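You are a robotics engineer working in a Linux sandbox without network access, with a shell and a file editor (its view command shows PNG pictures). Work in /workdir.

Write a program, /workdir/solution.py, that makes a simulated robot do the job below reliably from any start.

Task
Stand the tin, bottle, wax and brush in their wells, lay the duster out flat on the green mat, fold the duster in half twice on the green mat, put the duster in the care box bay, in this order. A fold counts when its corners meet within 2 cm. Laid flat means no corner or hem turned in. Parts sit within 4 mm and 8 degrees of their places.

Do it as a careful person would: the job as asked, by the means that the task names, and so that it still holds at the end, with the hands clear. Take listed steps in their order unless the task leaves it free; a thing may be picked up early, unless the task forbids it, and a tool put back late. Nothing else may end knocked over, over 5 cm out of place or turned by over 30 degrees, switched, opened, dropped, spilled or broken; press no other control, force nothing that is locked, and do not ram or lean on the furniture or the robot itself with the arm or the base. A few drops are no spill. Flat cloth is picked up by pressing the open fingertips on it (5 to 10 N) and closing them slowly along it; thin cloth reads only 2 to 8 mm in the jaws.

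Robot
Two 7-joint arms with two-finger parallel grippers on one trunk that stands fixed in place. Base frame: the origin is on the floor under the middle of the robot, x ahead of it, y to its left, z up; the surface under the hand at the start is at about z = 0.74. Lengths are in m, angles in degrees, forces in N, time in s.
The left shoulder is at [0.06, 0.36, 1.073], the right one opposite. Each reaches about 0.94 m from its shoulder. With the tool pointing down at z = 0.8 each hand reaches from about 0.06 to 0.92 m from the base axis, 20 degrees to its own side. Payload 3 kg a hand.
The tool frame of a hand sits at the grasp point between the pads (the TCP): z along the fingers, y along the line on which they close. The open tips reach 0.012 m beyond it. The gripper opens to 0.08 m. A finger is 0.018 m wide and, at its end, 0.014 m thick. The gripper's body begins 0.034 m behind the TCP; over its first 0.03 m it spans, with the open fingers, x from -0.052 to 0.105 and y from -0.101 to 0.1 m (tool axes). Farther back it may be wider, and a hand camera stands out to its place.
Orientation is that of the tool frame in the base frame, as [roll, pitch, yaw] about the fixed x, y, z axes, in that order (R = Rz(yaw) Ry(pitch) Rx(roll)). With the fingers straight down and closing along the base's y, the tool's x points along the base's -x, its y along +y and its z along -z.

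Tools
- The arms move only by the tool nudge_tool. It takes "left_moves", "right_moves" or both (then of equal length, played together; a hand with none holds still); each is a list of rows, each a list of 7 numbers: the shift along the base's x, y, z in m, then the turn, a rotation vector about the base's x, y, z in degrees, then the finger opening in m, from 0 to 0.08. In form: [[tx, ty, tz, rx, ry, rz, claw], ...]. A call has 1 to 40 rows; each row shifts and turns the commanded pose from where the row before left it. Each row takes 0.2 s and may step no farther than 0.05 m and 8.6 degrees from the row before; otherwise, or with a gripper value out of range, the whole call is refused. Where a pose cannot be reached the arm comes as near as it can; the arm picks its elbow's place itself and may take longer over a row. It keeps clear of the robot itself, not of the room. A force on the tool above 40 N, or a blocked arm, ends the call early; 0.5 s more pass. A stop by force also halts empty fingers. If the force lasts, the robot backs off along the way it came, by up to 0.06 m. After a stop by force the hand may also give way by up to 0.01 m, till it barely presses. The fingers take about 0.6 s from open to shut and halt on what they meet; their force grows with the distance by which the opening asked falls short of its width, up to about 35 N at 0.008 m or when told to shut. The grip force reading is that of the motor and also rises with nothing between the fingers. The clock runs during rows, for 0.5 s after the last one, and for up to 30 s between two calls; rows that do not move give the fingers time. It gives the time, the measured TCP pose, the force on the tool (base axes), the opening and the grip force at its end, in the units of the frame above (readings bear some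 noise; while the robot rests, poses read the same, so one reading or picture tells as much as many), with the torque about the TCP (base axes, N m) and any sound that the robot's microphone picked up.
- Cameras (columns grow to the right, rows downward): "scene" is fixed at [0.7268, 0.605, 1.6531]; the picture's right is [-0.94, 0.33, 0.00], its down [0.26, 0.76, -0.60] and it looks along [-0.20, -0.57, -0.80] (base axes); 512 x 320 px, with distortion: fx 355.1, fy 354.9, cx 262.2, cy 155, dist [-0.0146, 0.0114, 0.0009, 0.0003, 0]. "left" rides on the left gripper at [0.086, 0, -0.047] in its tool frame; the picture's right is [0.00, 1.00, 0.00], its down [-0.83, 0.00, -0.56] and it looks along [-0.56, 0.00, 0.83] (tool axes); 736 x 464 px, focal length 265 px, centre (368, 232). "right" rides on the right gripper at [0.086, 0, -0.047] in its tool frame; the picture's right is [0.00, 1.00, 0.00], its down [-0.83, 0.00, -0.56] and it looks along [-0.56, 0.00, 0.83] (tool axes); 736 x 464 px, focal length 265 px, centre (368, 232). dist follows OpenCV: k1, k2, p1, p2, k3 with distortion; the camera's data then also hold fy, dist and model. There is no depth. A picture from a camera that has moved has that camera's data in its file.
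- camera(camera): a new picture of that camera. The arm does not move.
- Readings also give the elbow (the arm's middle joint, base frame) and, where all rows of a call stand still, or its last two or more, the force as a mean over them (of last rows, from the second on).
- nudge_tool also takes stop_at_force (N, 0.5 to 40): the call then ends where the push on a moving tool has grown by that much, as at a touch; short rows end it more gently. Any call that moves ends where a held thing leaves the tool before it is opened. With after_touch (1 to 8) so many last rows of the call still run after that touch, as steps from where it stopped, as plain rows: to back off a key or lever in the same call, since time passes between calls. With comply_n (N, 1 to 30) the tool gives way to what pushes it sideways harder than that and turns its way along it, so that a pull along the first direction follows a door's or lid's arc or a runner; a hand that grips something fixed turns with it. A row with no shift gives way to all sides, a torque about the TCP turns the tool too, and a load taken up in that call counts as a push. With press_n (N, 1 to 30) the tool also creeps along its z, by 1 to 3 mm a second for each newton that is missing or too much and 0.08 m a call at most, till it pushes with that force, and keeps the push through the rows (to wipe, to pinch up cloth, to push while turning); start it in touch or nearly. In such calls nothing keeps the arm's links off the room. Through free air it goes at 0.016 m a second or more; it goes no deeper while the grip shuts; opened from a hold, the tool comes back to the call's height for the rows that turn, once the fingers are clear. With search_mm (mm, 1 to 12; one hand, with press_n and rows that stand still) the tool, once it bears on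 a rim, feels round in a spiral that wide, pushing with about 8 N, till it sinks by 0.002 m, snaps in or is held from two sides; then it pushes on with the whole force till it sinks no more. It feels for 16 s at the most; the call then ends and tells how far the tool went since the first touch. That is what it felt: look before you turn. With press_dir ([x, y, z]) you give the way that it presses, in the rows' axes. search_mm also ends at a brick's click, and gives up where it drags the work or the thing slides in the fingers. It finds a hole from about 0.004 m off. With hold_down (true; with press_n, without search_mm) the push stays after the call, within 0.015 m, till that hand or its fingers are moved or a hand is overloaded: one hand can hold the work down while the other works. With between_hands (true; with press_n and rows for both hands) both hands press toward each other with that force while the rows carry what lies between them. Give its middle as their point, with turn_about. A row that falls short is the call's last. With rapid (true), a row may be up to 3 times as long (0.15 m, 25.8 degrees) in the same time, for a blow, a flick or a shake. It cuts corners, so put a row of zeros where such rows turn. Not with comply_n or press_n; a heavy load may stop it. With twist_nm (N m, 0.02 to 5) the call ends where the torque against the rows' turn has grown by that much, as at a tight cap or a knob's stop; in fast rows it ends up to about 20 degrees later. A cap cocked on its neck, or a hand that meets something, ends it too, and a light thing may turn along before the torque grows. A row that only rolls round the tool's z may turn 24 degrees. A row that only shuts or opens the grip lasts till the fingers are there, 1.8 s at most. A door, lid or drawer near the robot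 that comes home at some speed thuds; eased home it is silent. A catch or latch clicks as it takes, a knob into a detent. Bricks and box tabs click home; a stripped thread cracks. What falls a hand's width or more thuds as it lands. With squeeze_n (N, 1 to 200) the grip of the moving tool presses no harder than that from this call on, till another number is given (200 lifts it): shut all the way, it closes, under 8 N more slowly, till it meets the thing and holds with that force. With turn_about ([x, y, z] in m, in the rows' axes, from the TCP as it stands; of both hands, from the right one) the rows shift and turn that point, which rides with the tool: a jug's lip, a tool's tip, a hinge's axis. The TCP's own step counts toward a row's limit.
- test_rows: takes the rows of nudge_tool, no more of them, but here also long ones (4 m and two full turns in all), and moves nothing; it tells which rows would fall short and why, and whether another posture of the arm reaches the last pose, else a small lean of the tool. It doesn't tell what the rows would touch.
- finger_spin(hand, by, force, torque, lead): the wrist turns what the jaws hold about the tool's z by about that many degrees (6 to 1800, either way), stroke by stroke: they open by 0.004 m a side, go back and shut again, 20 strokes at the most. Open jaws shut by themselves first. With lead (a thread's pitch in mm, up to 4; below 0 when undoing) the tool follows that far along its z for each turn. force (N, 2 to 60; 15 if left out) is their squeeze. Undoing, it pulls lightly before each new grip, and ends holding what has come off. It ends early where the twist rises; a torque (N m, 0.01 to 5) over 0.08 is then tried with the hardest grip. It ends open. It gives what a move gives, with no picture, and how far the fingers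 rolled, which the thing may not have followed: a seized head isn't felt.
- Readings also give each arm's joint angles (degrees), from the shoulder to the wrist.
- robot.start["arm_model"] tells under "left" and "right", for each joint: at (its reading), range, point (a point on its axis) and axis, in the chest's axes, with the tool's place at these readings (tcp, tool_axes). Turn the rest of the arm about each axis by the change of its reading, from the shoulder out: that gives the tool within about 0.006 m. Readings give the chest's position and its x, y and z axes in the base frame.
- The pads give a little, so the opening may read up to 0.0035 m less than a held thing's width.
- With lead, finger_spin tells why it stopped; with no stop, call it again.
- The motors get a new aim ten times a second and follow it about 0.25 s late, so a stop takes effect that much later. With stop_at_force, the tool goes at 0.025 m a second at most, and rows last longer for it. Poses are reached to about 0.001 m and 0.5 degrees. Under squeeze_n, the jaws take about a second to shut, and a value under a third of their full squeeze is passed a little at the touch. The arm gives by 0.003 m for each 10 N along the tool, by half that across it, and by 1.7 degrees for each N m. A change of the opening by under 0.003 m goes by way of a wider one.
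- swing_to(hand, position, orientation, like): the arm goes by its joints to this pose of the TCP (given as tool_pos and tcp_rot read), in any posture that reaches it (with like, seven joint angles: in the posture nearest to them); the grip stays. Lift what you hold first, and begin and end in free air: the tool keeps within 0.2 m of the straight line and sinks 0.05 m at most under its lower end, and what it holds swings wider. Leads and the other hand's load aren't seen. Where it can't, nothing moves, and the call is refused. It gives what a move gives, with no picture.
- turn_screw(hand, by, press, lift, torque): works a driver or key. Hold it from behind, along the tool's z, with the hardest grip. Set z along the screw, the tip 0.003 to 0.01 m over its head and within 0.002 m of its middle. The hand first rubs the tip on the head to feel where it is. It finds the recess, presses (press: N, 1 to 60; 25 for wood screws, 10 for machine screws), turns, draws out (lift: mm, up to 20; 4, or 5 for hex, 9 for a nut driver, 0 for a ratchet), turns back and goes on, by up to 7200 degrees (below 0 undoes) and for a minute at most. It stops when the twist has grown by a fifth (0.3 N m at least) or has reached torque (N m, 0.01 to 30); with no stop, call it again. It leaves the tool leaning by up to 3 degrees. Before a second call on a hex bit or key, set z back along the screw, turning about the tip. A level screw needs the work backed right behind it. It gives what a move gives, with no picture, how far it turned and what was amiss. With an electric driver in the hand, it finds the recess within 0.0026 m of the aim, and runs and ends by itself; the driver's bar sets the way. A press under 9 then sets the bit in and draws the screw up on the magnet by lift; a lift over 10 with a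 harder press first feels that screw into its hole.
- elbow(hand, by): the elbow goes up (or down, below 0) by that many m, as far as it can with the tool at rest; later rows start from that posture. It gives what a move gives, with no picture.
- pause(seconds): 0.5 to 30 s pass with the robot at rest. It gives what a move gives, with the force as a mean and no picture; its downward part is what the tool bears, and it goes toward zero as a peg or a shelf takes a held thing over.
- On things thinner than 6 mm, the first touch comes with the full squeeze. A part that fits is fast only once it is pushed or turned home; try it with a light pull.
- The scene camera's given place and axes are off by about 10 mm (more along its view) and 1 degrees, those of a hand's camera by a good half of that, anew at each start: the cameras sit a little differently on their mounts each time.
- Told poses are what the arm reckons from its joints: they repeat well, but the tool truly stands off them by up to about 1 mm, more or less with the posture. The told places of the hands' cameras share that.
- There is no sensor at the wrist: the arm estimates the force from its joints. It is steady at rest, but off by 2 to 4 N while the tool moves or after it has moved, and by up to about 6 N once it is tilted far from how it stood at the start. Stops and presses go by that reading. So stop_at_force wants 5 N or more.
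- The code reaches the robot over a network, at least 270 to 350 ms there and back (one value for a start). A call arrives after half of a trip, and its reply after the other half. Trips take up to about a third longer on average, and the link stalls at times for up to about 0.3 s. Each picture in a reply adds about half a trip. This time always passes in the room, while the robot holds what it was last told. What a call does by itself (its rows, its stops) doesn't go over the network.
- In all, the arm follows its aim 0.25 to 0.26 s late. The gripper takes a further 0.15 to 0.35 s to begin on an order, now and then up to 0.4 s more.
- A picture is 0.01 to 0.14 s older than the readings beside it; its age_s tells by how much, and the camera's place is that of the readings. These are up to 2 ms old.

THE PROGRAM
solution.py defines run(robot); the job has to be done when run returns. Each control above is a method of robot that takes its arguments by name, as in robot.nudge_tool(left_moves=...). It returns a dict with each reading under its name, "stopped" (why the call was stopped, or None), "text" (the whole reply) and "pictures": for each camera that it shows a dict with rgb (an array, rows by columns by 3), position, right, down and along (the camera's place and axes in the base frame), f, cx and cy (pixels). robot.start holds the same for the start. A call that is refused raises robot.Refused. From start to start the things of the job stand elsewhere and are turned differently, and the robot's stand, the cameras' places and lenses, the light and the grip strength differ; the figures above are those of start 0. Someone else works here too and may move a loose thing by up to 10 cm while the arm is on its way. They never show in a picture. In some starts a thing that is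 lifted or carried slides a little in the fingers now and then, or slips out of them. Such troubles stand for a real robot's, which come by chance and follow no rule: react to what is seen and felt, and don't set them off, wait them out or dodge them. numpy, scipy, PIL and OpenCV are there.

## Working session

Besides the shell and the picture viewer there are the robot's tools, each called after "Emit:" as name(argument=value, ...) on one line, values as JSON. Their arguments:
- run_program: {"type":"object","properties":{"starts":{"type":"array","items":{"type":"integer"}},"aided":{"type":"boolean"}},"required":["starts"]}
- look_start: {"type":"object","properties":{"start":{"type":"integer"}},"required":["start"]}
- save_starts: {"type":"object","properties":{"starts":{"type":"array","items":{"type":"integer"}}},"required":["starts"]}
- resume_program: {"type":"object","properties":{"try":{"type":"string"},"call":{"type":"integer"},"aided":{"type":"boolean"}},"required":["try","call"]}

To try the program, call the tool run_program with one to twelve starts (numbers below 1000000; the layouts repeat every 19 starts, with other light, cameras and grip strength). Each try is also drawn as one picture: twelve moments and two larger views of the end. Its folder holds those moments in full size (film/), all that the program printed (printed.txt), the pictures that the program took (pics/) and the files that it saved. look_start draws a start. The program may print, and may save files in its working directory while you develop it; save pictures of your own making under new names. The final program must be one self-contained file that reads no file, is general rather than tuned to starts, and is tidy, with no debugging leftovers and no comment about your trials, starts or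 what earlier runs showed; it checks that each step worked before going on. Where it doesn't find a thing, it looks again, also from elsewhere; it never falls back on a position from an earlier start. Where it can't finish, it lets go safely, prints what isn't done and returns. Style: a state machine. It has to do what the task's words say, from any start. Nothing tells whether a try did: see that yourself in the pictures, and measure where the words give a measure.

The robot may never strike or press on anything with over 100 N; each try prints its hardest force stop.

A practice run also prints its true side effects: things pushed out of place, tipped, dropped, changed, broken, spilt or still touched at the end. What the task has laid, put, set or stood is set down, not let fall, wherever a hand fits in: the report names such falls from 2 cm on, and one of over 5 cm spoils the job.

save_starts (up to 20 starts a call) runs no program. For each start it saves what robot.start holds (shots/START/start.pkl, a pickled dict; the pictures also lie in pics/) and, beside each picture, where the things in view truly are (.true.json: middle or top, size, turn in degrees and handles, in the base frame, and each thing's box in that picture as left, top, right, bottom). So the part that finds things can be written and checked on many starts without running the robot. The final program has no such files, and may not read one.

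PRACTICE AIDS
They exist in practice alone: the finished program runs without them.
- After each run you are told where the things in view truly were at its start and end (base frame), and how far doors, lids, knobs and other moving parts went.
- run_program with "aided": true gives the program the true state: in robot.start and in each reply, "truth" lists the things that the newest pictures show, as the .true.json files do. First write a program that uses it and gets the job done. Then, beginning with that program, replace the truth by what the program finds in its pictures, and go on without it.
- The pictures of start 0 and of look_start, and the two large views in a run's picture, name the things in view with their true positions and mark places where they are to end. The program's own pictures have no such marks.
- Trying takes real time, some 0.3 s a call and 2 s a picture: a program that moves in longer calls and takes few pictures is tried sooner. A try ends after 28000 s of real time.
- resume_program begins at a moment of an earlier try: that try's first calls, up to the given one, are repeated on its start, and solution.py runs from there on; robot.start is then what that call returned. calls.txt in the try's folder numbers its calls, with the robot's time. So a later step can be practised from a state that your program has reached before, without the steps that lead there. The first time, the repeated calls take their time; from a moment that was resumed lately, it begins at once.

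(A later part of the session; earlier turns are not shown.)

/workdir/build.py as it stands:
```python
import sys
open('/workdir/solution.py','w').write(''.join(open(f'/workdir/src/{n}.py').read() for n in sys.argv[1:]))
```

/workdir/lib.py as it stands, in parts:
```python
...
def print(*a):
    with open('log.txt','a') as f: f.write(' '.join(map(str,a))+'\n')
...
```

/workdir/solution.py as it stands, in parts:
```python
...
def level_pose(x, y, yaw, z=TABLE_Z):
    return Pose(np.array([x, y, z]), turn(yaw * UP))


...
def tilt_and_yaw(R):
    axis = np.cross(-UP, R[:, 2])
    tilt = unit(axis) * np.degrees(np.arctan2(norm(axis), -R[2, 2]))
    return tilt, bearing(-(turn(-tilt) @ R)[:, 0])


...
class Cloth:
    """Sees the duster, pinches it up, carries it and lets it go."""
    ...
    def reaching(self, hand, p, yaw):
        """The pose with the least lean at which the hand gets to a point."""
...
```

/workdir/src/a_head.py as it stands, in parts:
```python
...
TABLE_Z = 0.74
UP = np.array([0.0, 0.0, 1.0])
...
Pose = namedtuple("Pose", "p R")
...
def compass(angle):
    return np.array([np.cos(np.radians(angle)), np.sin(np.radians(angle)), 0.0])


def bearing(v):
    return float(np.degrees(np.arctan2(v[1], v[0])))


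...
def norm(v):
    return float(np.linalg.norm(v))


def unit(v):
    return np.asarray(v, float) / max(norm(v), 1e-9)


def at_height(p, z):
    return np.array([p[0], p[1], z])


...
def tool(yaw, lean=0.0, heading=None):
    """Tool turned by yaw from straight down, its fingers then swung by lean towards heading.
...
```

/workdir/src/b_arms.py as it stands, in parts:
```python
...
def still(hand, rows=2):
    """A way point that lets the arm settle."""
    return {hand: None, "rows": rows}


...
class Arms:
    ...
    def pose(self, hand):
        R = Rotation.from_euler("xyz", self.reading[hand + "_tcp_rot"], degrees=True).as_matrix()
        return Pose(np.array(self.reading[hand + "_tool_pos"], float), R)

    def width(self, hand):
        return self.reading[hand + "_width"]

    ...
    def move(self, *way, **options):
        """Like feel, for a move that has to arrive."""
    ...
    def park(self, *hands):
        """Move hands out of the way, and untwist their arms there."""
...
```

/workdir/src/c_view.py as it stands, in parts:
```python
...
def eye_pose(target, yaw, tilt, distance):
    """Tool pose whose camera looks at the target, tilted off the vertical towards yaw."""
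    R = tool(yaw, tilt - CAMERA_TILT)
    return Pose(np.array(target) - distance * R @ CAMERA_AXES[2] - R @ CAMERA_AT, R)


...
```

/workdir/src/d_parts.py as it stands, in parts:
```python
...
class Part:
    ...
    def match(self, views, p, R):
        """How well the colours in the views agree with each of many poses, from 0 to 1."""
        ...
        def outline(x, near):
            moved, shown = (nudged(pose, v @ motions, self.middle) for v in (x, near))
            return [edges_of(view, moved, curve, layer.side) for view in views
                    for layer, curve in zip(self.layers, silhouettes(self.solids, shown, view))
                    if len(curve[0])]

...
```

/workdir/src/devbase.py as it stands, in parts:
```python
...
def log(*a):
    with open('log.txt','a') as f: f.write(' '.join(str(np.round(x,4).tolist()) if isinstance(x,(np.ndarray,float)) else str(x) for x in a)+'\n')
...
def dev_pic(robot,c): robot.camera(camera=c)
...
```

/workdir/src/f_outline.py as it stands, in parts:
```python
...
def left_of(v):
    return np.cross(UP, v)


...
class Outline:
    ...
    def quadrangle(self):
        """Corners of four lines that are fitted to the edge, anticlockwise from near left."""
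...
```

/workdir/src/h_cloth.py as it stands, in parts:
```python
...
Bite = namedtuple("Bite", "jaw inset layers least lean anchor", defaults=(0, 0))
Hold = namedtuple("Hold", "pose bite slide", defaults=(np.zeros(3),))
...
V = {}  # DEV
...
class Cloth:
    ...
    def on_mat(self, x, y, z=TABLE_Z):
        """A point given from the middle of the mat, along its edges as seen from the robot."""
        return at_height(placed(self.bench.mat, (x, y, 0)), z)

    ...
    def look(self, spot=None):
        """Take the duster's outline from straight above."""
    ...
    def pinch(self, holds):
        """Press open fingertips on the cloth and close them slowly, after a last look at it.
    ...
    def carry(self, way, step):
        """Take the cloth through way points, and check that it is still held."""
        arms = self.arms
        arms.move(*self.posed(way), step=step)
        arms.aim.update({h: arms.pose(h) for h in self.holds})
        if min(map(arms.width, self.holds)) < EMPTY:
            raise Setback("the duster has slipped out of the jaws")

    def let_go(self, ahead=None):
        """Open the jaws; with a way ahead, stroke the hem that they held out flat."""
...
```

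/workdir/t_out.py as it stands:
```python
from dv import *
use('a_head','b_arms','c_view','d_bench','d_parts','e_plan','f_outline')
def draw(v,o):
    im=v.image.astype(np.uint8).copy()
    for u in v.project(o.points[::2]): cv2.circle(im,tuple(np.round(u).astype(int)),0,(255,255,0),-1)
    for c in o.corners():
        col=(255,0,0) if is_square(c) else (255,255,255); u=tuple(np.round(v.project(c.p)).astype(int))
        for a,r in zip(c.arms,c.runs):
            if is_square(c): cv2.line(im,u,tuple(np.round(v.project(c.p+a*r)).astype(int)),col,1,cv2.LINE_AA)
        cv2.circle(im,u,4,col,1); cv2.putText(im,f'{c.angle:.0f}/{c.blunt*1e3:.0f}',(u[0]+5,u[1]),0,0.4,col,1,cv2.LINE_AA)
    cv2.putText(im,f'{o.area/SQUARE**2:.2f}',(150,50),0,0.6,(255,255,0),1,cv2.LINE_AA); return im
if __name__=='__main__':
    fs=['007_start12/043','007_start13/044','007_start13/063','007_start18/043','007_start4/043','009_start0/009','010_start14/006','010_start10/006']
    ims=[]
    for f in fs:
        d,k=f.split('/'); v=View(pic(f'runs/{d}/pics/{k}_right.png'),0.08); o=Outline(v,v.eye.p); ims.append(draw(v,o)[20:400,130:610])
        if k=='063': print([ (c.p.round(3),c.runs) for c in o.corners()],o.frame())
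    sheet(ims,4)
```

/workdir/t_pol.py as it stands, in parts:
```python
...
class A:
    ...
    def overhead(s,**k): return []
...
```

View /workdir/v/m.png

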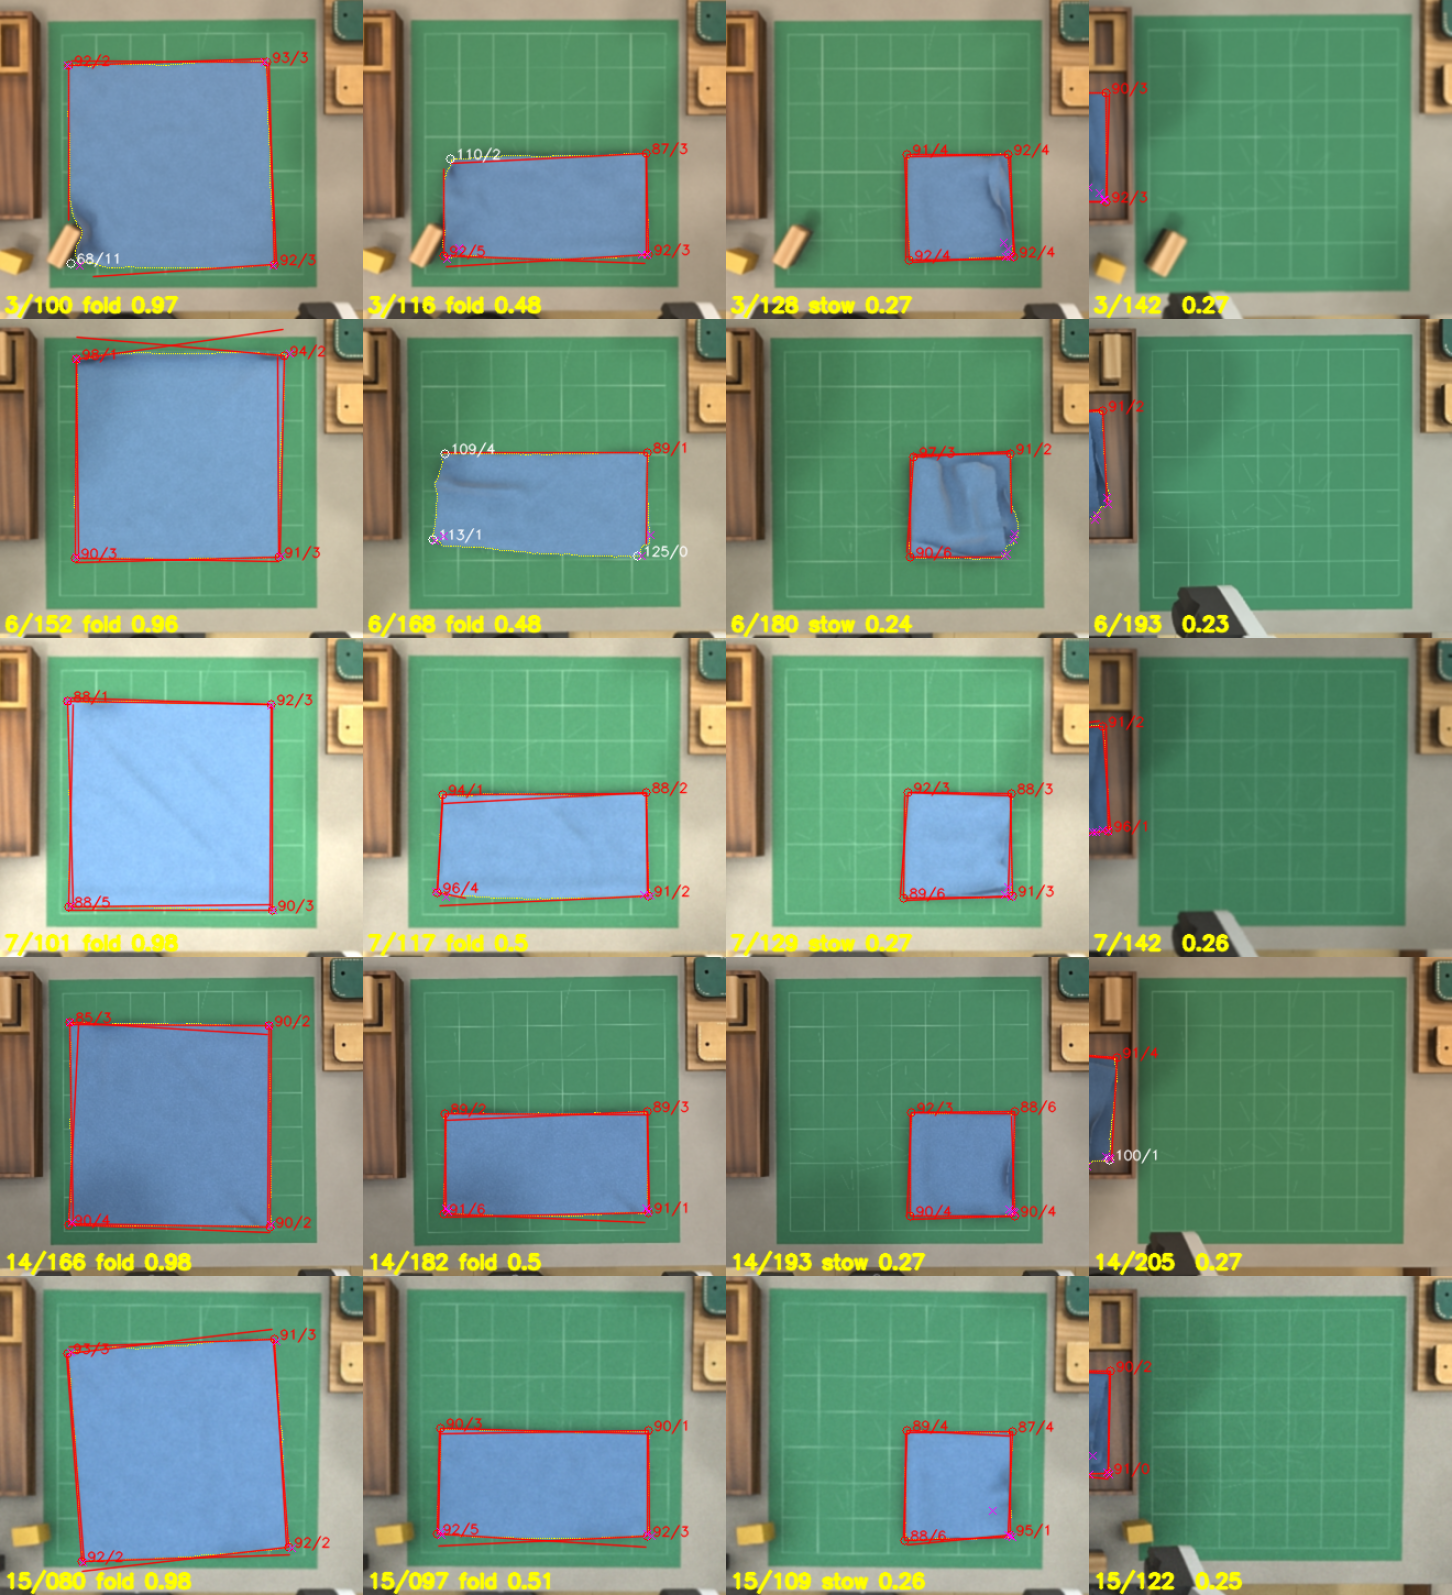

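```bash
cd /workdir; cat > src/x4.py <<'E'
def rel(msg,cam='right'):
    dev_pic(robot,cam); c=np.array(robot.truth['duster']['own_corners']); p=A.pose('right').p
    log('STEP',msg,'w',round(A.width('right')*1e3,1),'z',round((p[2]-.74)*1e3),((c-[*np.median(c,0)[:2],.74])*1e3).round().astype(int).tolist(),'3D',round(cdist(c,c).max()*1e3))
def side(p):
    if V.get('side'):
        A.move(*A.overhead(left=eye_pose(p,-75,60,0.3)),still('left')); dev_pic(robot,'left')
C.look(); nl,nr,fr,fl=C.outline.quadrangle(); al=unit(fl-fr); out=-left_of(al)
p=(fl+fr)/2-V.get('inset',0.01)*out
C.pinch({'right':Hold(Pose(p,tool(bearing(out))),Bite(V.get('J',0.042),0,2,0.001))}); rel('pinched')
L=0.211-V.get('cut',0.022); top=TABLE_Z+L+V.get('clear',0.03); st=A.pose('right').p
C.carry([{'right':(at_height(st-V.get('back',0.05)*out,TABLE_Z+0.11),0)}],0.025); rel('half','scene')
C.carry([{'right':(at_height(st-V.get('back',0.05)*out,top),0)}],0.025); rel('hang','scene'); side(A.pose('right').p-0.1*UP); A.park('left')
d=compass(V.get('dir',135)); yaw=V.get('dir',135)-90; foot=C.on_mat(-0.05,0.03)-0.105*d; dr=V.get('drag',0.06)
way=[{'right':(at_height(foot-dr*d,top),yaw)}]+[{'right':(at_height(foot+(L-(L+dr)*s)*d,TABLE_Z+0.018+L*s**0.8),yaw)} for s in np.linspace(1,0,7)]
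C.carry(way[:5],0.025); rel('mid','scene'); C.carry(way[5:],0.025); rel('laid','scene'); C.let_go(); C.look(); rel('end')
E
cat > queue.txt <<'E'
run='025_start17',exp='x4.py',side=1
E
```

```text
(no output)
```

Emit:
resume_program(try="025_start17", call=59, aided=true)

```text
start 17: the program ran to its end; ended at 233 s after 25 calls; force stops 0; side effects: none; picture: runs/043_start17/film.png
truly, at the start (base frame, m): dubbin tin middle [0.528, 0.32, 0.754], turned 103.0 degrees; oil bottle middle [0.617, 0.354, 0.779], turned 83.0 degrees; wax block middle [0.529, 0.245, 0.757], turned 122.0 degrees; horsehair brush middle [0.485, 0.165, 0.757], turned -151.0 degrees; duster middle [0.687, -0.172, 0.762], its own corners [[0.655, -0.062, 0.746], [0.669, -0.184, 0.741], [0.786, -0.202, 0.747], [0.617, -0.143, 0.741]], 19% lying open; green mat top [0.678, -0.13, 0.74], turned -90.0 degrees; care box bay top [0.691, 0.195, 0.746], turned -90.0 degrees; wooden care box middle [0.728, 0.195, 0.753], turned -90.0 degrees; order box lid flap middle [0.698, 0.537, 0.741], turned to 0.0 degrees (shut 90.0, open 0.0); order box right lid wing middle [0.589, 0.638, 0.741], turned to 0.0 degrees (shut 90.0, open 0.0)
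truly, at the end (base frame, m): dubbin tin middle [0.528, 0.32, 0.754], turned 103.0 degrees; oil bottle middle [0.617, 0.354, 0.779], turned 83.0 degrees; wax block middle [0.529, 0.245, 0.757], turned 122.0 degrees; horsehair brush middle [0.485, 0.165, 0.757], turned -151.0 degrees; duster middle [0.608, -0.112, 0.752], its own corners [[0.634, -0.167, 0.756], [0.677, -0.195, 0.742], [0.64, -0.205, 0.741], [0.617, -0.175, 0.743]], 27% lying open; green mat top [0.678, -0.13, 0.74], turned -90.0 degrees; care box bay top [0.691, 0.195, 0.746], turned -90.0 degrees
truly, parts that move: order box lid flap turns from 90 (shut) to 0 (open) degrees: 0 at the start, 0 to 0 on the way, 0 at the end; order box right lid wing turns from 90 (shut) to 0 (open) degrees: 0 at the start, 0 to 0 on the way, 0 at the end
run='025_start17',exp='x4.py',side=1
```

```bash
cd /workdir; grep -h -E 'STEP|SETB' runs/043_*/log.txt | cut -c1-170; cat mm.py; ls runs/043_start17/pics/*.png | tail -14
```

```text
STEP pinched w 2.1 z 29 [[3, 147, 1], [-1, -142, 1], [-1, -146, 5], [2, 142, 5]] 3D 292
STEP half w 2.1 z 109 [[6, 138, 1], [-4, -129, 1], [-3, -129, 3], [3, 129, 5]] 3D 267
STEP hang w 2.1 z 220 [[12, 48, 27], [8, -22, 19], [-14, -39, 42], [-8, 23, 42]] 3D 92
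STEP mid w 2.1 z 126 [[-12, 20, 5], [46, -11, 3], [12, -27, 2], [-44, 11, 1]] 3D 92
STEP laid w 2.1 z 18 [[-4, 19, 17], [40, -10, 1], [4, -18, 3], [-19, 10, 4]] 3D 62
STEP end w 80.0 z 333 [[-3, 18, 16], [40, -10, 2], [3, -20, 1], [-20, 10, 3]] 3D 63
# mm.py scale cols run:ids ... : sheet of pictures from several runs (ids: python slice or comma list)
from dv import *
sc=float(sys.argv[1]); cols=int(sys.argv[2]); ims=[]
for a in sys.argv[3:]:
    r,sel=a.split('=');  d=sorted(glob.glob(f'runs/{r}*'))[0] if '_' not in r else 'runs/'+r
    f=sorted(glob.glob(d+'/pics/*.png'))
    f=eval('f['+sel+']') if ':' in sel else [x for x in f if int(os.path.basename(x).split('_')[0]) in map(int,sel.split(','))]
    for x in f:
        im=cv2.resize(cv2.imread(x)[:,:,::-1],(int(736*sc),int(464*sc)),interpolation=cv2.INTER_AREA); cv2.putText(im,r+'/'+os.path.basename(x)[:-4],(4,16),0,0.5,(255,255,0),1,cv2.LINE_AA); ims.append(im)
sheet(ims,cols)
runs/043_start17/pics/082_scene.png
runs/043_start17/pics/086_right.png
runs/043_start17/pics/088_right.png
runs/043_start17/pics/093_right.png
runs/043_start17/pics/095_scene.png
runs/043_start17/pics/097_scene.png
runs/043_start17/pics/099_left.png
runs/043_start17/pics/103_scene.png
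runs/043_start17/pics/105_scene.png
runs/043_start17/pics/109_right.png
runs/043_start17/pics/110_right.png
```

```bash
cd /workdir; python3 mm.py 0.62 3 043=93,95,97,99,103,110
```

```text
(no output)
```

View /workdir/v/m.png

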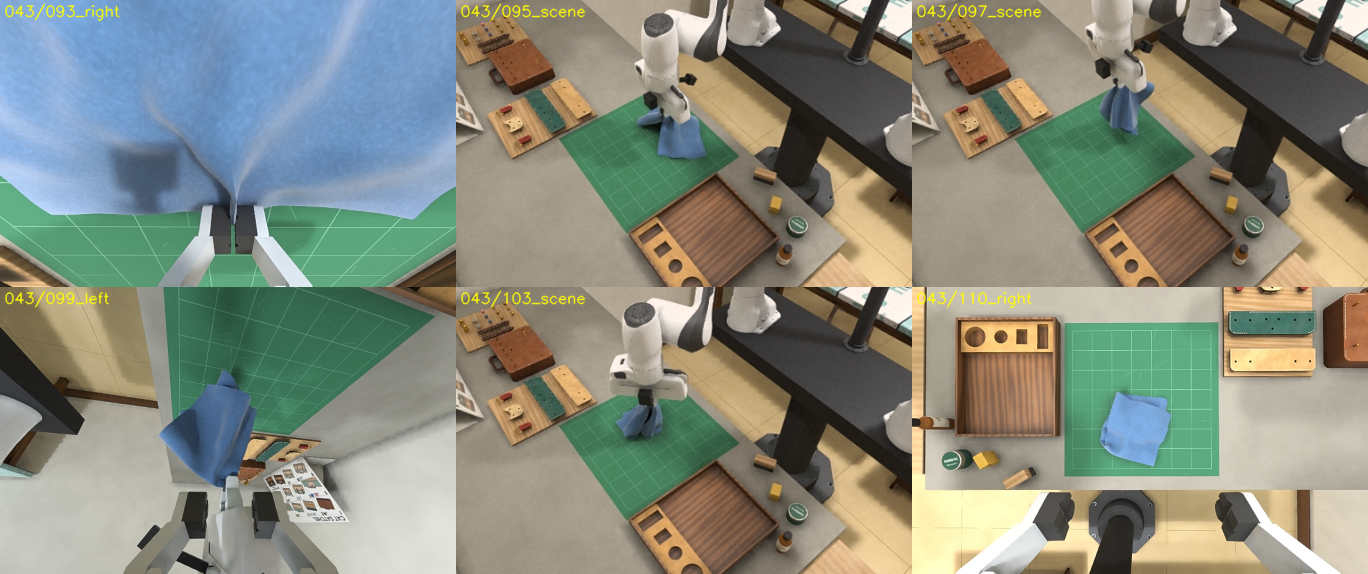

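```bash
cd /workdir; cat > f1.py <<'E'
import glob,re,sys,numpy as np
for d in sorted(sum([glob.glob('runs/'+g) for g in sys.argv[1].split(',')],[])):
    L=open(d+'/log.txt').read().split('\n')
    for i in [k for k,l in enumerate(L) if l.startswith('ACT fold1')]:
        T=lambda l:np.array(eval(re.search(r'\[\[.*\]\]',l)[0]))*1e3
        c0=T([l for l in L[:i] if 'TRUE' in l][-1]); m=c0.mean(0)
        o=[int(np.argmax((c0-m)[:,:2]@v)) for v in ((-1,1),(1,1),(-1,-1),(1,-1))]; c0=c0[o]
        out=[d[5:],]; prev=''; pos={}; sh=[]
        for l in L[i:]:
            mm=re.match(r'#\d+ t=\S+ r=\d+ (left|right) (\[.*?\])',l)
            if mm: pos[mm[1]]=np.array(eval(mm[2]))*1e3
            if l.startswith('shift'): sh.append(l.split('lean')[1].strip())
            if 'TRUE' in l:
                c=T(l)[o]; tag=prev.split()[0]
                if tag=='pinched':
                    u=[(c0[k+1]-c0[k])[:2]/np.linalg.norm((c0[k+1]-c0[k])[:2]) for k in (0,2)]
                    out.append('off '+str([round(float((pos[h]-(c0[k]+c0[k+1])/2)[:2]@u[k//2]),1) for h,k in (('left',0),('right',2))])+' lean '+','.join(sh)+' w '+str(np.round(eval(re.search(r'\[.*?\]',prev)[0]),1).tolist())+' moved '+str((c-c0)[:,0].round().astype(int).tolist()))
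                elif tag in('hanging','laid','outline'):
                    out.append(tag[:4]+' '+str((c[0]-c[1]).round().astype(int).tolist())+str((c[2]-c[3]).round().astype(int).tolist()))
                    if tag=='outline': break
            if not l.startswith('#') and l.strip(): prev=l if 'TRUE' not in l else 'x'
        print(' | '.join(out).replace(', ',','))
E
python3 f1.py '025_*,042_*'; grep -h -E 'STEP|SETB' runs/040_*/log.txt runs/039_*/log.txt | cut -c1-150
```

```text
025_start11 | off [0.9,0.9] lean 0,0 w [2.2,2.6] moved [18,-18,36,-20] | hang [-15,-15,-6][3,-15,19] | laid [-5,-15,2][14,-15,-4] | outl [-5,-15,2][12,-13,-2]
025_start15 | off [2.0,1.9] lean 0,0 w [2.2,2.4] moved [23,-19,22,-19] | hang [-13,5,1][-20,6,-2] | laid [0,2,7][-3,6,7] | outl [0,3,7][-4,6,7]
025_start17 | off [0.0,4.4] lean 0,0 w [2.4,2.4] moved [20,-18,23,-20] | hang [-20,-2,-3][-36,-4,-3] | laid [-2,-4,4][-2,-5,3] | outl [-2,-4,4][-1,-5,3]
025_start3 | off [-3.9,5.2] lean 0,0 w [2.2,2.6] moved [16,-20,23,-18] | hang [-9,5,5][-17,7,-8] | laid [-3,1,4][-4,8,7] | outl [-3,1,5][-5,8,7]
025_start4 | off [1.9,1.9] lean 0,0 w [2.2,2.2] moved [24,-20,24,-17] | hang [-11,-6,-1][-4,2,5] | laid [-1,-8,14][0,4,2] | outl [-2,-8,14][0,4,2]
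025_start7 | off [5.9,0.6] lean 0,0 w [2.7,2.5] moved [22,-21,22,-18] | hang [-13,6,-8][-4,3,5] | laid [-1,5,3][-2,4,0] | outl [-1,5,3][-2,4,0]
025_start9 | off [4.9,3.2] lean 0,0 w [4.6,2.3] moved [21,-13,19,-33] | hang [-22,17,-1][-32,22,-25] | laid [2,15,1][-23,18,0] | outl [1,14,2][-23,18,0]
042_start14 | off [1.5,1.3] lean 0,0 w [2.1,2.2] moved [22,-17,20,-17] | hang [-9,0,4][-9,-5,-3] | laid [-4,-4,0][-5,-3,1] | outl [-4,-4,0][-5,-3,1]
042_start15 | off [1.2,1.8] lean 0,0 w [2.2,2.2] moved [22,-20,21,-16] | hang [-1,-4,-1][-19,-4,1] | laid [-5,-3,0][-1,-3,7] | outl [-4,-3,0][-2,-3,7]
042_start3 | off [-5.9,2.1] lean 0,0 w [2.4,2.0] moved [15,-18,20,-18] | hang [-110,-7,3][-3,-7,4] | laid [-8,7,31][0,-6,2] | outl [-12,9,27][0,-6,2]
042_start6 | off [9.3,3.8] lean 0,0 w [2.4,2.0] moved [40,-19,19,-17] | hang [-31,12,10][-24,15,-3] | laid [-5,13,4][-29,15,5] | outl [-6,12,5][-29,15,5]
042_start7 | off [-0.9,4.9] lean 0,0 w [2.5,2.2] moved [19,-19,21,-15] | hang [-21,-13,-1][-8,-7,0] | laid [-4,-16,10][-1,-8,1] | outl [-5,-17,9][-1,-8,1]
042_start8 | off [4.2,1.4] lean 0,0 w [2.9,2.9] moved [21,-16,22,-31] | hang [-30,8,-2][-8,13,-18] | laid [-1,8,13][-19,14,1] | outl [-1,8,13][-19,14,2]
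STEP pressed J0.07 lean0 press0 anchor0 w 69.6 z 13.5 [[0, 0, 0], [0, 0, 0], [0, 0, 0], [0, 0, 0]] 15
STEP closed w 35.7 z 13.3 [[-1, 5, -2], [2, 3, 0], [2, 3, 0], [1, 5, -1]] 14
STEP closed w 4.0 z 13.4 [[2, 10, -7], [6, 8, 0], [6, 8, -1], [5, 10, -1]] 11
STEP drag w 4.0 z 69.1 [[37, 39, -7], [42, 38, 0], [43, 38, -1], [41, 40, -2]] 10
STEP drag w 4.0 z 60.9 [[89, 384, 5], [98, 382, 6], [98, 384, 8], [96, 386, 6]] 13
SETBACK the way for the duster is out of reach
STEP pressed J0.05 lean4.5 press8 anchor1.1 w 49.2 z 14.6 [[0, 0, 0], [0, 0, 0], [0, 0, 0], [0, 0, 0]] 15
STEP closed w 23.8 z 14.2 [[-2, 3, -1], [0, 0, 0], [0, 0, 0], [0, 0, 0]] 15
STEP closed w 3.4 z 14.7 [[-1, -2, 0], [1, -5, 0], [0, -5, 0], [1, -6, -1]] 16
STEP drag w 3.4 z 65.5 [[-10, 58, -1], [-6, 56, 0], [-7, 56, 0], [-6, 54, -1]] 14
STEP drag w 3.3 z 60.1 [[91, 406, 6], [97, 399, 6], [95, 402, 6], [97, 401, 5]] 16
STEP released w 25.3 z 105.0 [[96, 408, 5], [103, 401, 6], [102, 404, 6], [103, 403, 5]] 15
```

```bash
cd /workdir; cat > t_reach.py <<'E'
from solution import *
class B: pass
b=B(); b.arms=None; b.parts={}; b.mat=level_pose(.728,-.28,0); b.box=level_pose(.778,.045,0); C=Cloth(b)
for z in (0.018,0.03,0.045,0.06,0.1):
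  row=[]
  for y in (-0.10,-0.13,-0.16):
    for x in np.arange(0.9,0.6,-0.004):
        try: p=C.reaching('left',np.array([x,y,TABLE_Z+z]),-90); break
        except Setback: pass
    row.append((y,round(x,3),round(np.hypot(x-.06,y-.36),3),round(norm(tilt_and_yaw(p.R)[0]))))
  print(z,row)
E
python3 t_reach.py | sed 's/np.float64//g'; python3 tops.py '042_start10,042_start16,042_start9' 7 0.62
```

```text
0.018 [(-0.1, (0.752), (0.831), 15), (-0.13, (0.764), (0.858), 24), (-0.16, (0.74), (0.856), 24)]
0.03 [(-0.1, (0.78), (0.854), 24), (-0.13, (0.788), (0.878), 33), (-0.16, (0.76), (0.872), 30)]
0.045 [(-0.1, (0.8), (0.871), 33), (-0.13, (0.8), (0.888), 39), (-0.16, (0.784), (0.891), 42)]
0.06 [(-0.1, (0.82), (0.888), 39), (-0.13, (0.812), (0.898), 45), (-0.16, (0.792), (0.898), 48)]
0.1 [(-0.1, (0.844), (0.909), 48), (-0.13, (0.824), (0.908), 48), (-0.16, (0.804), (0.908), 48)]
21
```

View /workdir/v/m.png

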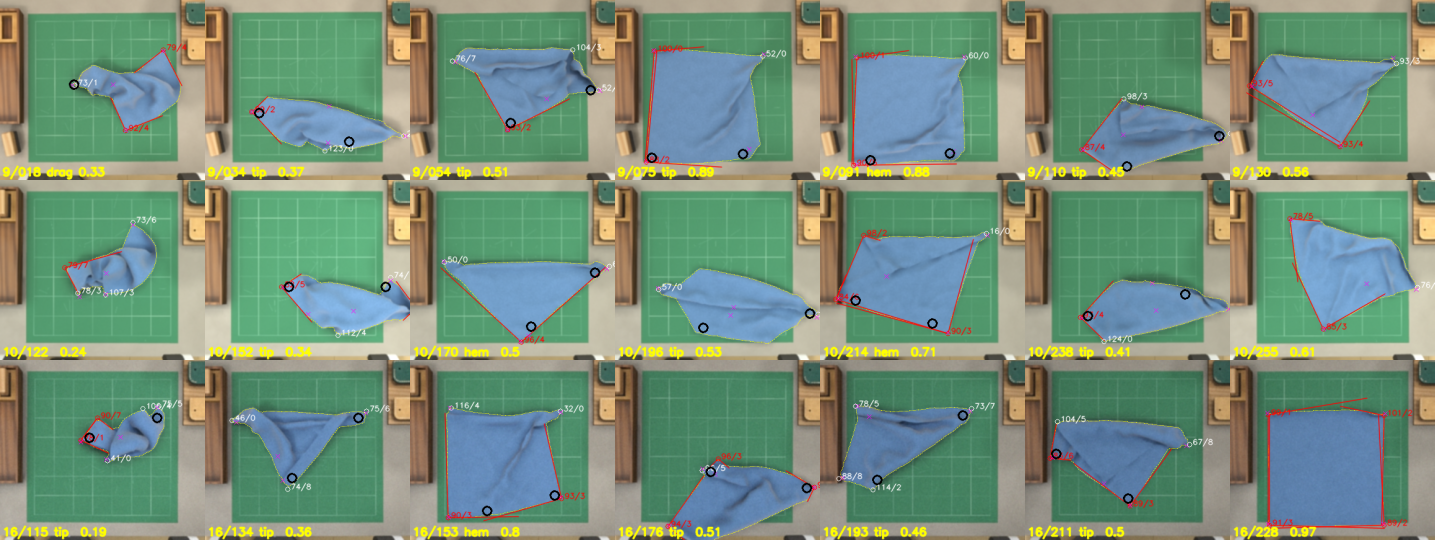

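```bash
cd /workdir; ls; wc -l src/*.py; cat mk.sh; cat variants.txt; cat queue.txt; cat src/a_head.py src/b_arms.py
```

```text
__pycache__
build.py
cal8.pkl
cam.py
col8.pkl
dv.py
f1.py
folds.py
heaps.py
kin.py
lg.py
lib.py
mk.sh
mm.py
mont.py
pics
poses8.pkl
queue.bak
queue.txt
runs
shots
show.sh
solution.py
src
start0
t_box.py
t_box2.py
t_cal.py
t_col.py
t_dbg.py
t_det.py
t_lab.py
t_one.py
t_out.py
t_parts.py
t_plan.py
t_pol.py
t_reach.py
t_v.py
t_well.py
tops.py
v
variants.txt
    93 src/a_head.py
   158 src/b_arms.py
   234 src/c_view.py
   105 src/d_bench.py
   199 src/d_parts.py
    48 src/devbase.py
   192 src/e_plan.py
    99 src/exp1.py
    20 src/exp2.py
    19 src/exp3.py
    20 src/exp4.py
    26 src/exp5.py
     8 src/exp6.py
   130 src/f_outline.py
   238 src/g_seat.py
   454 src/h_cloth.py
   152 src/i_job.py
   306 src/old_h_cloth1.py
   372 src/old_h_cloth2.py
   401 src/old_h_cloth3.py
   410 src/old_h_cloth4.py
   445 src/old_h_cloth5.py
    16 src/x1.py
    18 src/x2.py
    31 src/x3.py
    15 src/x4.py
  4209 total
#!/bin/bash
cd /workdir; python3 build.py a_head b_arms c_view d_bench d_parts e_plan f_outline devbase g_seat h_cloth ${@:-i_job}; python3 -m pyflakes solution.py 2>/dev/null | grep -v -E 'redefinition|imported' | head; python3 -c "import solution"
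{'all':dict(skip=1,layings=6,setbacks=5,once=1), 10:dict(skip=0), 14:dict(skip=0), 16:dict(skip=0), 6:dict(skip=0), 18:dict(skip=0)}

import copy
import itertools
from collections import namedtuple

import cv2
import numpy as np
from scipy import ndimage
from scipy.spatial import ConvexHull, cKDTree
from scipy.spatial.distance import cdist
from scipy.spatial.transform import Rotation

HANDS = ("left", "right")
SIDE = {"left": 1, "right": -1}
OTHER = {"left": "right", "right": "left"}
TABLE_Z = 0.74
UP = np.array([0.0, 0.0, 1.0])


class Setback(Exception):
    """A step did not work; the state machine looks again and goes on from what it sees."""


# ------------------------------------------------------------------ geometry

Pose = namedtuple("Pose", "p R")
DOWN = np.diag([-1.0, 1.0, -1.0])


def turn(vector):
    """Rotation matrix of a rotation vector in degrees."""
    return Rotation.from_rotvec(np.asarray(vector, float), degrees=True).as_matrix()


def turn_of(R):
    return Rotation.from_matrix(R).as_rotvec(degrees=True)


def compass(angle):
    return np.array([np.cos(np.radians(angle)), np.sin(np.radians(angle)), 0.0])


def bearing(v):
    return float(np.degrees(np.arctan2(v[1], v[0])))


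def wrap(angle, period=360.0):
    return (angle + period / 2) % period - period / 2


def norm(v):
    return float(np.linalg.norm(v))


def unit(v):
    return np.asarray(v, float) / max(norm(v), 1e-9)


def at_height(p, z):
    return np.array([p[0], p[1], z])


def placed(pose, points):
    """Points given in the frame of a pose, in the base frame."""
    return pose.p + np.asarray(points) @ pose.R.T


def chain(a, b):
    """Pose b, given in the frame of pose a, in the base frame."""
    return Pose(placed(a, b.p), a.R @ b.R)


def inverse(pose):
    return Pose(-pose.p @ pose.R, pose.R.T)


def level_pose(x, y, yaw, z=TABLE_Z):
    return Pose(np.array([x, y, z]), turn(yaw * UP))


def tool(yaw, lean=0.0, heading=None):
    """Tool turned by yaw from straight down, its fingers then swung by lean towards heading.

    At yaw 0 the jaws close along y and the camera is on the robot's side.  With the heading
    left out, a positive lean lowers the camera and a negative one raises it.
    """
    heading = yaw if heading is None else heading
    return turn(lean * compass(heading - 90)) @ turn(yaw * UP) @ DOWN


def tilt_and_yaw(R):
    axis = np.cross(-UP, R[:, 2])
    tilt = unit(axis) * np.degrees(np.arctan2(norm(axis), -R[2, 2]))
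    return tilt, bearing(-(turn(-tilt) @ R)[:, 0])


# ------------------------------------------------------------------ arms

UPPER_ARM, FOREARM, WRIST_OFFSET, WRIST_TO_TCP = 0.3266, 0.3928, 0.088, 0.207


def shoulder(hand):
    return np.array([0.06, 0.36 * SIDE[hand], 1.073])


def wrist_of(hand, pose):
    """The wrist centre: on a ring round the tool's axis, on the side of the shoulder."""
    z = pose.R[:, 2]
    ring = pose.p - WRIST_TO_TCP * z
    home = shoulder(hand) - ring
    return ring + WRIST_OFFSET * unit(home - (home @ z) * z)


def spare_reach(hand, pose):
    return UPPER_ARM + FOREARM - norm(wrist_of(hand, pose) - shoulder(hand))


def unwound_yaw(hand, pose):
    """Tilt and yaw of a pose, the yaw on the branch that the last joint can reach."""
    tilt, yaw = tilt_and_yaw(pose.R)
    middle = bearing(pose.p - shoulder(hand)) - 45 * SIDE[hand]
    return tilt, middle + wrap(yaw - middle)


def blend(hand, a, b, shares):
    (tilt_a, yaw_a), (tilt_b, yaw_b) = unwound_yaw(hand, a), unwound_yaw(hand, b)
    return [Pose(a.p + s * (b.p - a.p),
                 turn(tilt_a + s * (tilt_b - tilt_a)) @ tool(yaw_a + s * (yaw_b - yaw_a)))
            for s in shares]


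def swept_angle(hand, a, b):
    poses = blend(hand, a, b, np.linspace(0, 1, 9))
    return 8 * max(norm(turn_of(v.R @ u.R.T)) for u, v in zip(poses, poses[1:]))


def elbow_of(hand, wrist):
    """The elbow when it stands straight above the line from the shoulder to the wrist."""
    line = wrist - shoulder(hand)
    along = np.clip((norm(line) ** 2 + UPPER_ARM ** 2 - FOREARM ** 2) / (2 * norm(line)),
                    -UPPER_ARM, UPPER_ARM)
    lift = unit(np.cross(np.cross(line, UP), line)) * np.sqrt(UPPER_ARM ** 2 - along ** 2)
    return shoulder(hand) + along * unit(line) + lift


def within_reach(hand, pose, spare=0.002):
    roll = unwound_yaw(hand, pose)[1] - bearing(pose.p - shoulder(hand)) + 45 * SIDE[hand]
    return spare < spare_reach(hand, pose) < 0.5 and abs(roll) < 155


def raised(pose, by):
    return Pose(pose.p + by * UP, pose.R)


def still(hand, rows=2):
    """A way point that lets the arm settle."""
    return {hand: None, "rows": rows}


PARK = {h: Pose(np.array([0.4, 0.58 * SIDE[h], 1.02]), tool(-45 * SIDE[h])) for h in HANDS}
PARK_JOINTS = [-33, -21, 0, 149, 0, 53, -78]
CLEAR_Z = 0.9


class Arms:
    """Turns way points into rows, and keeps the newest readings and the commanded poses."""

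    def __init__(self, robot):
        self.robot = robot
        self.reading = robot.start
        self.aim = {h: self.pose(h) for h in HANDS}
        self.jaw = {h: float(np.clip(self.width(h), 0, 0.08)) for h in HANDS}

    def pose(self, hand):
        R = Rotation.from_euler("xyz", self.reading[hand + "_tcp_rot"], degrees=True).as_matrix()
        return Pose(np.array(self.reading[hand + "_tool_pos"], float), R)

    def width(self, hand):
        return self.reading[hand + "_width"]

    def _rows(self, way, step, degrees):
        hands = [h for h in HANDS if any(h in point or h + "_jaw" in point for point in way)]
        aim, jaw, rows = dict(self.aim), dict(self.jaw), {h + "_moves": [] for h in hands}
        for point in way:
            goal = {h: aim[h] if point.get(h) is None else point[h] for h in hands}
            goal = {h: g if isinstance(g, Pose) else Pose(np.array(g, float), aim[h].R)
                    for h, g in goal.items()}
            count = max(max(norm(goal[h].p - aim[h].p) / point.get("step", step),
                            swept_angle(h, aim[h], goal[h]) / degrees) for h in hands)
            count = max(int(np.ceil(count - 1e-6)), point.get("rows", 1))
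            for h in hands:
                jaw[h] = float(np.clip(point.get(h + "_jaw", jaw[h]), 0, 0.08))
                poses = blend(h, aim[h], goal[h], np.linspace(0, 1, count + 1))
                rows[h + "_moves"] += [
                    [*map(float, v.p - u.p), *map(float, turn_of(v.R @ u.R.T)), jaw[h]]
                    for u, v in zip(poses, poses[1:])]
                aim[h] = goal[h]
        return rows, {h: aim[h] for h in hands}, jaw

    def feel(self, *way, step=0.049, **options):
        """Go through the way points; gives why the move was stopped, or None.

        A way point maps "left" and "right" to a pose or a position, "left_jaw" and
        "right_jaw" to an opening, and may set its own "step" and least number of "rows".
        """
        rows, aim, self.jaw = self._rows(way, step, 8.3)
        for first in range(0, max(map(len, rows.values())), 40):
            part = {name: moves[first:first + 40] for name, moves in rows.items()}
            self.reading = self.robot.nudge_tool(**part, **options)
            if self.reading["stopped"]:
                break
        for h in HANDS if self.reading["stopped"] else aim:
            now = self.pose(h)
            as_asked = not self.reading["stopped"] and "press_n" not in options and (
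                norm(now.p - aim[h].p) < 0.003 and norm(turn_of(now.R @ aim[h].R.T)) < 1.5)
            self.aim[h] = aim[h] if as_asked else now
        return self.reading["stopped"]

    def move(self, *way, **options):
        """Like feel, for a move that has to arrive."""
        goals = self._rows(way, 1, 180)[1]
        stopped = self.feel(*way, **options)
        if stopped:
            raise Setback(stopped)
        for hand, goal in goals.items():
            if norm(self.pose(hand).p - goal.p) > 0.012:
                raise Setback(f"the {hand} arm fell short")

    def can_follow(self, *way):
        rows = self._rows([{h: point[h] for h in HANDS if h in point} for point in way], 0.3, 45)[0]
        return "short" not in self.robot.test_rows(**rows)["text"]

    def overhead(self, **goals):
        """Way points that take hands to their goals over the top of everything on the table."""
        def lifted(poses):
            return {h: raised(poses[h], max(0.0, CLEAR_Z - poses[h].p[2])) for h in goals}

        return [lifted(self.aim), lifted(goals), goals]

    def park(self, *hands):
        """Move hands out of the way, and untwist their arms there."""
        away = {h: PARK[h] for h in hands if norm(self.aim[h].p - PARK[h].p) > 0.02}
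        if away:
            self.feel(*self.overhead(**away))
        for hand in hands:
            joints = np.array(self.reading[hand + "_joint angles"])
            if abs(joints - PARK_JOINTS).max() > 30:
                angles = Rotation.from_matrix(PARK[hand].R).as_euler("xyz", degrees=True)
                self.reading = self.robot.swing_to(
                    hand=hand, position=PARK[hand].p.tolist(), orientation=angles.tolist(),
                    like=PARK_JOINTS)
                self.aim[hand] = self.pose(hand)
```

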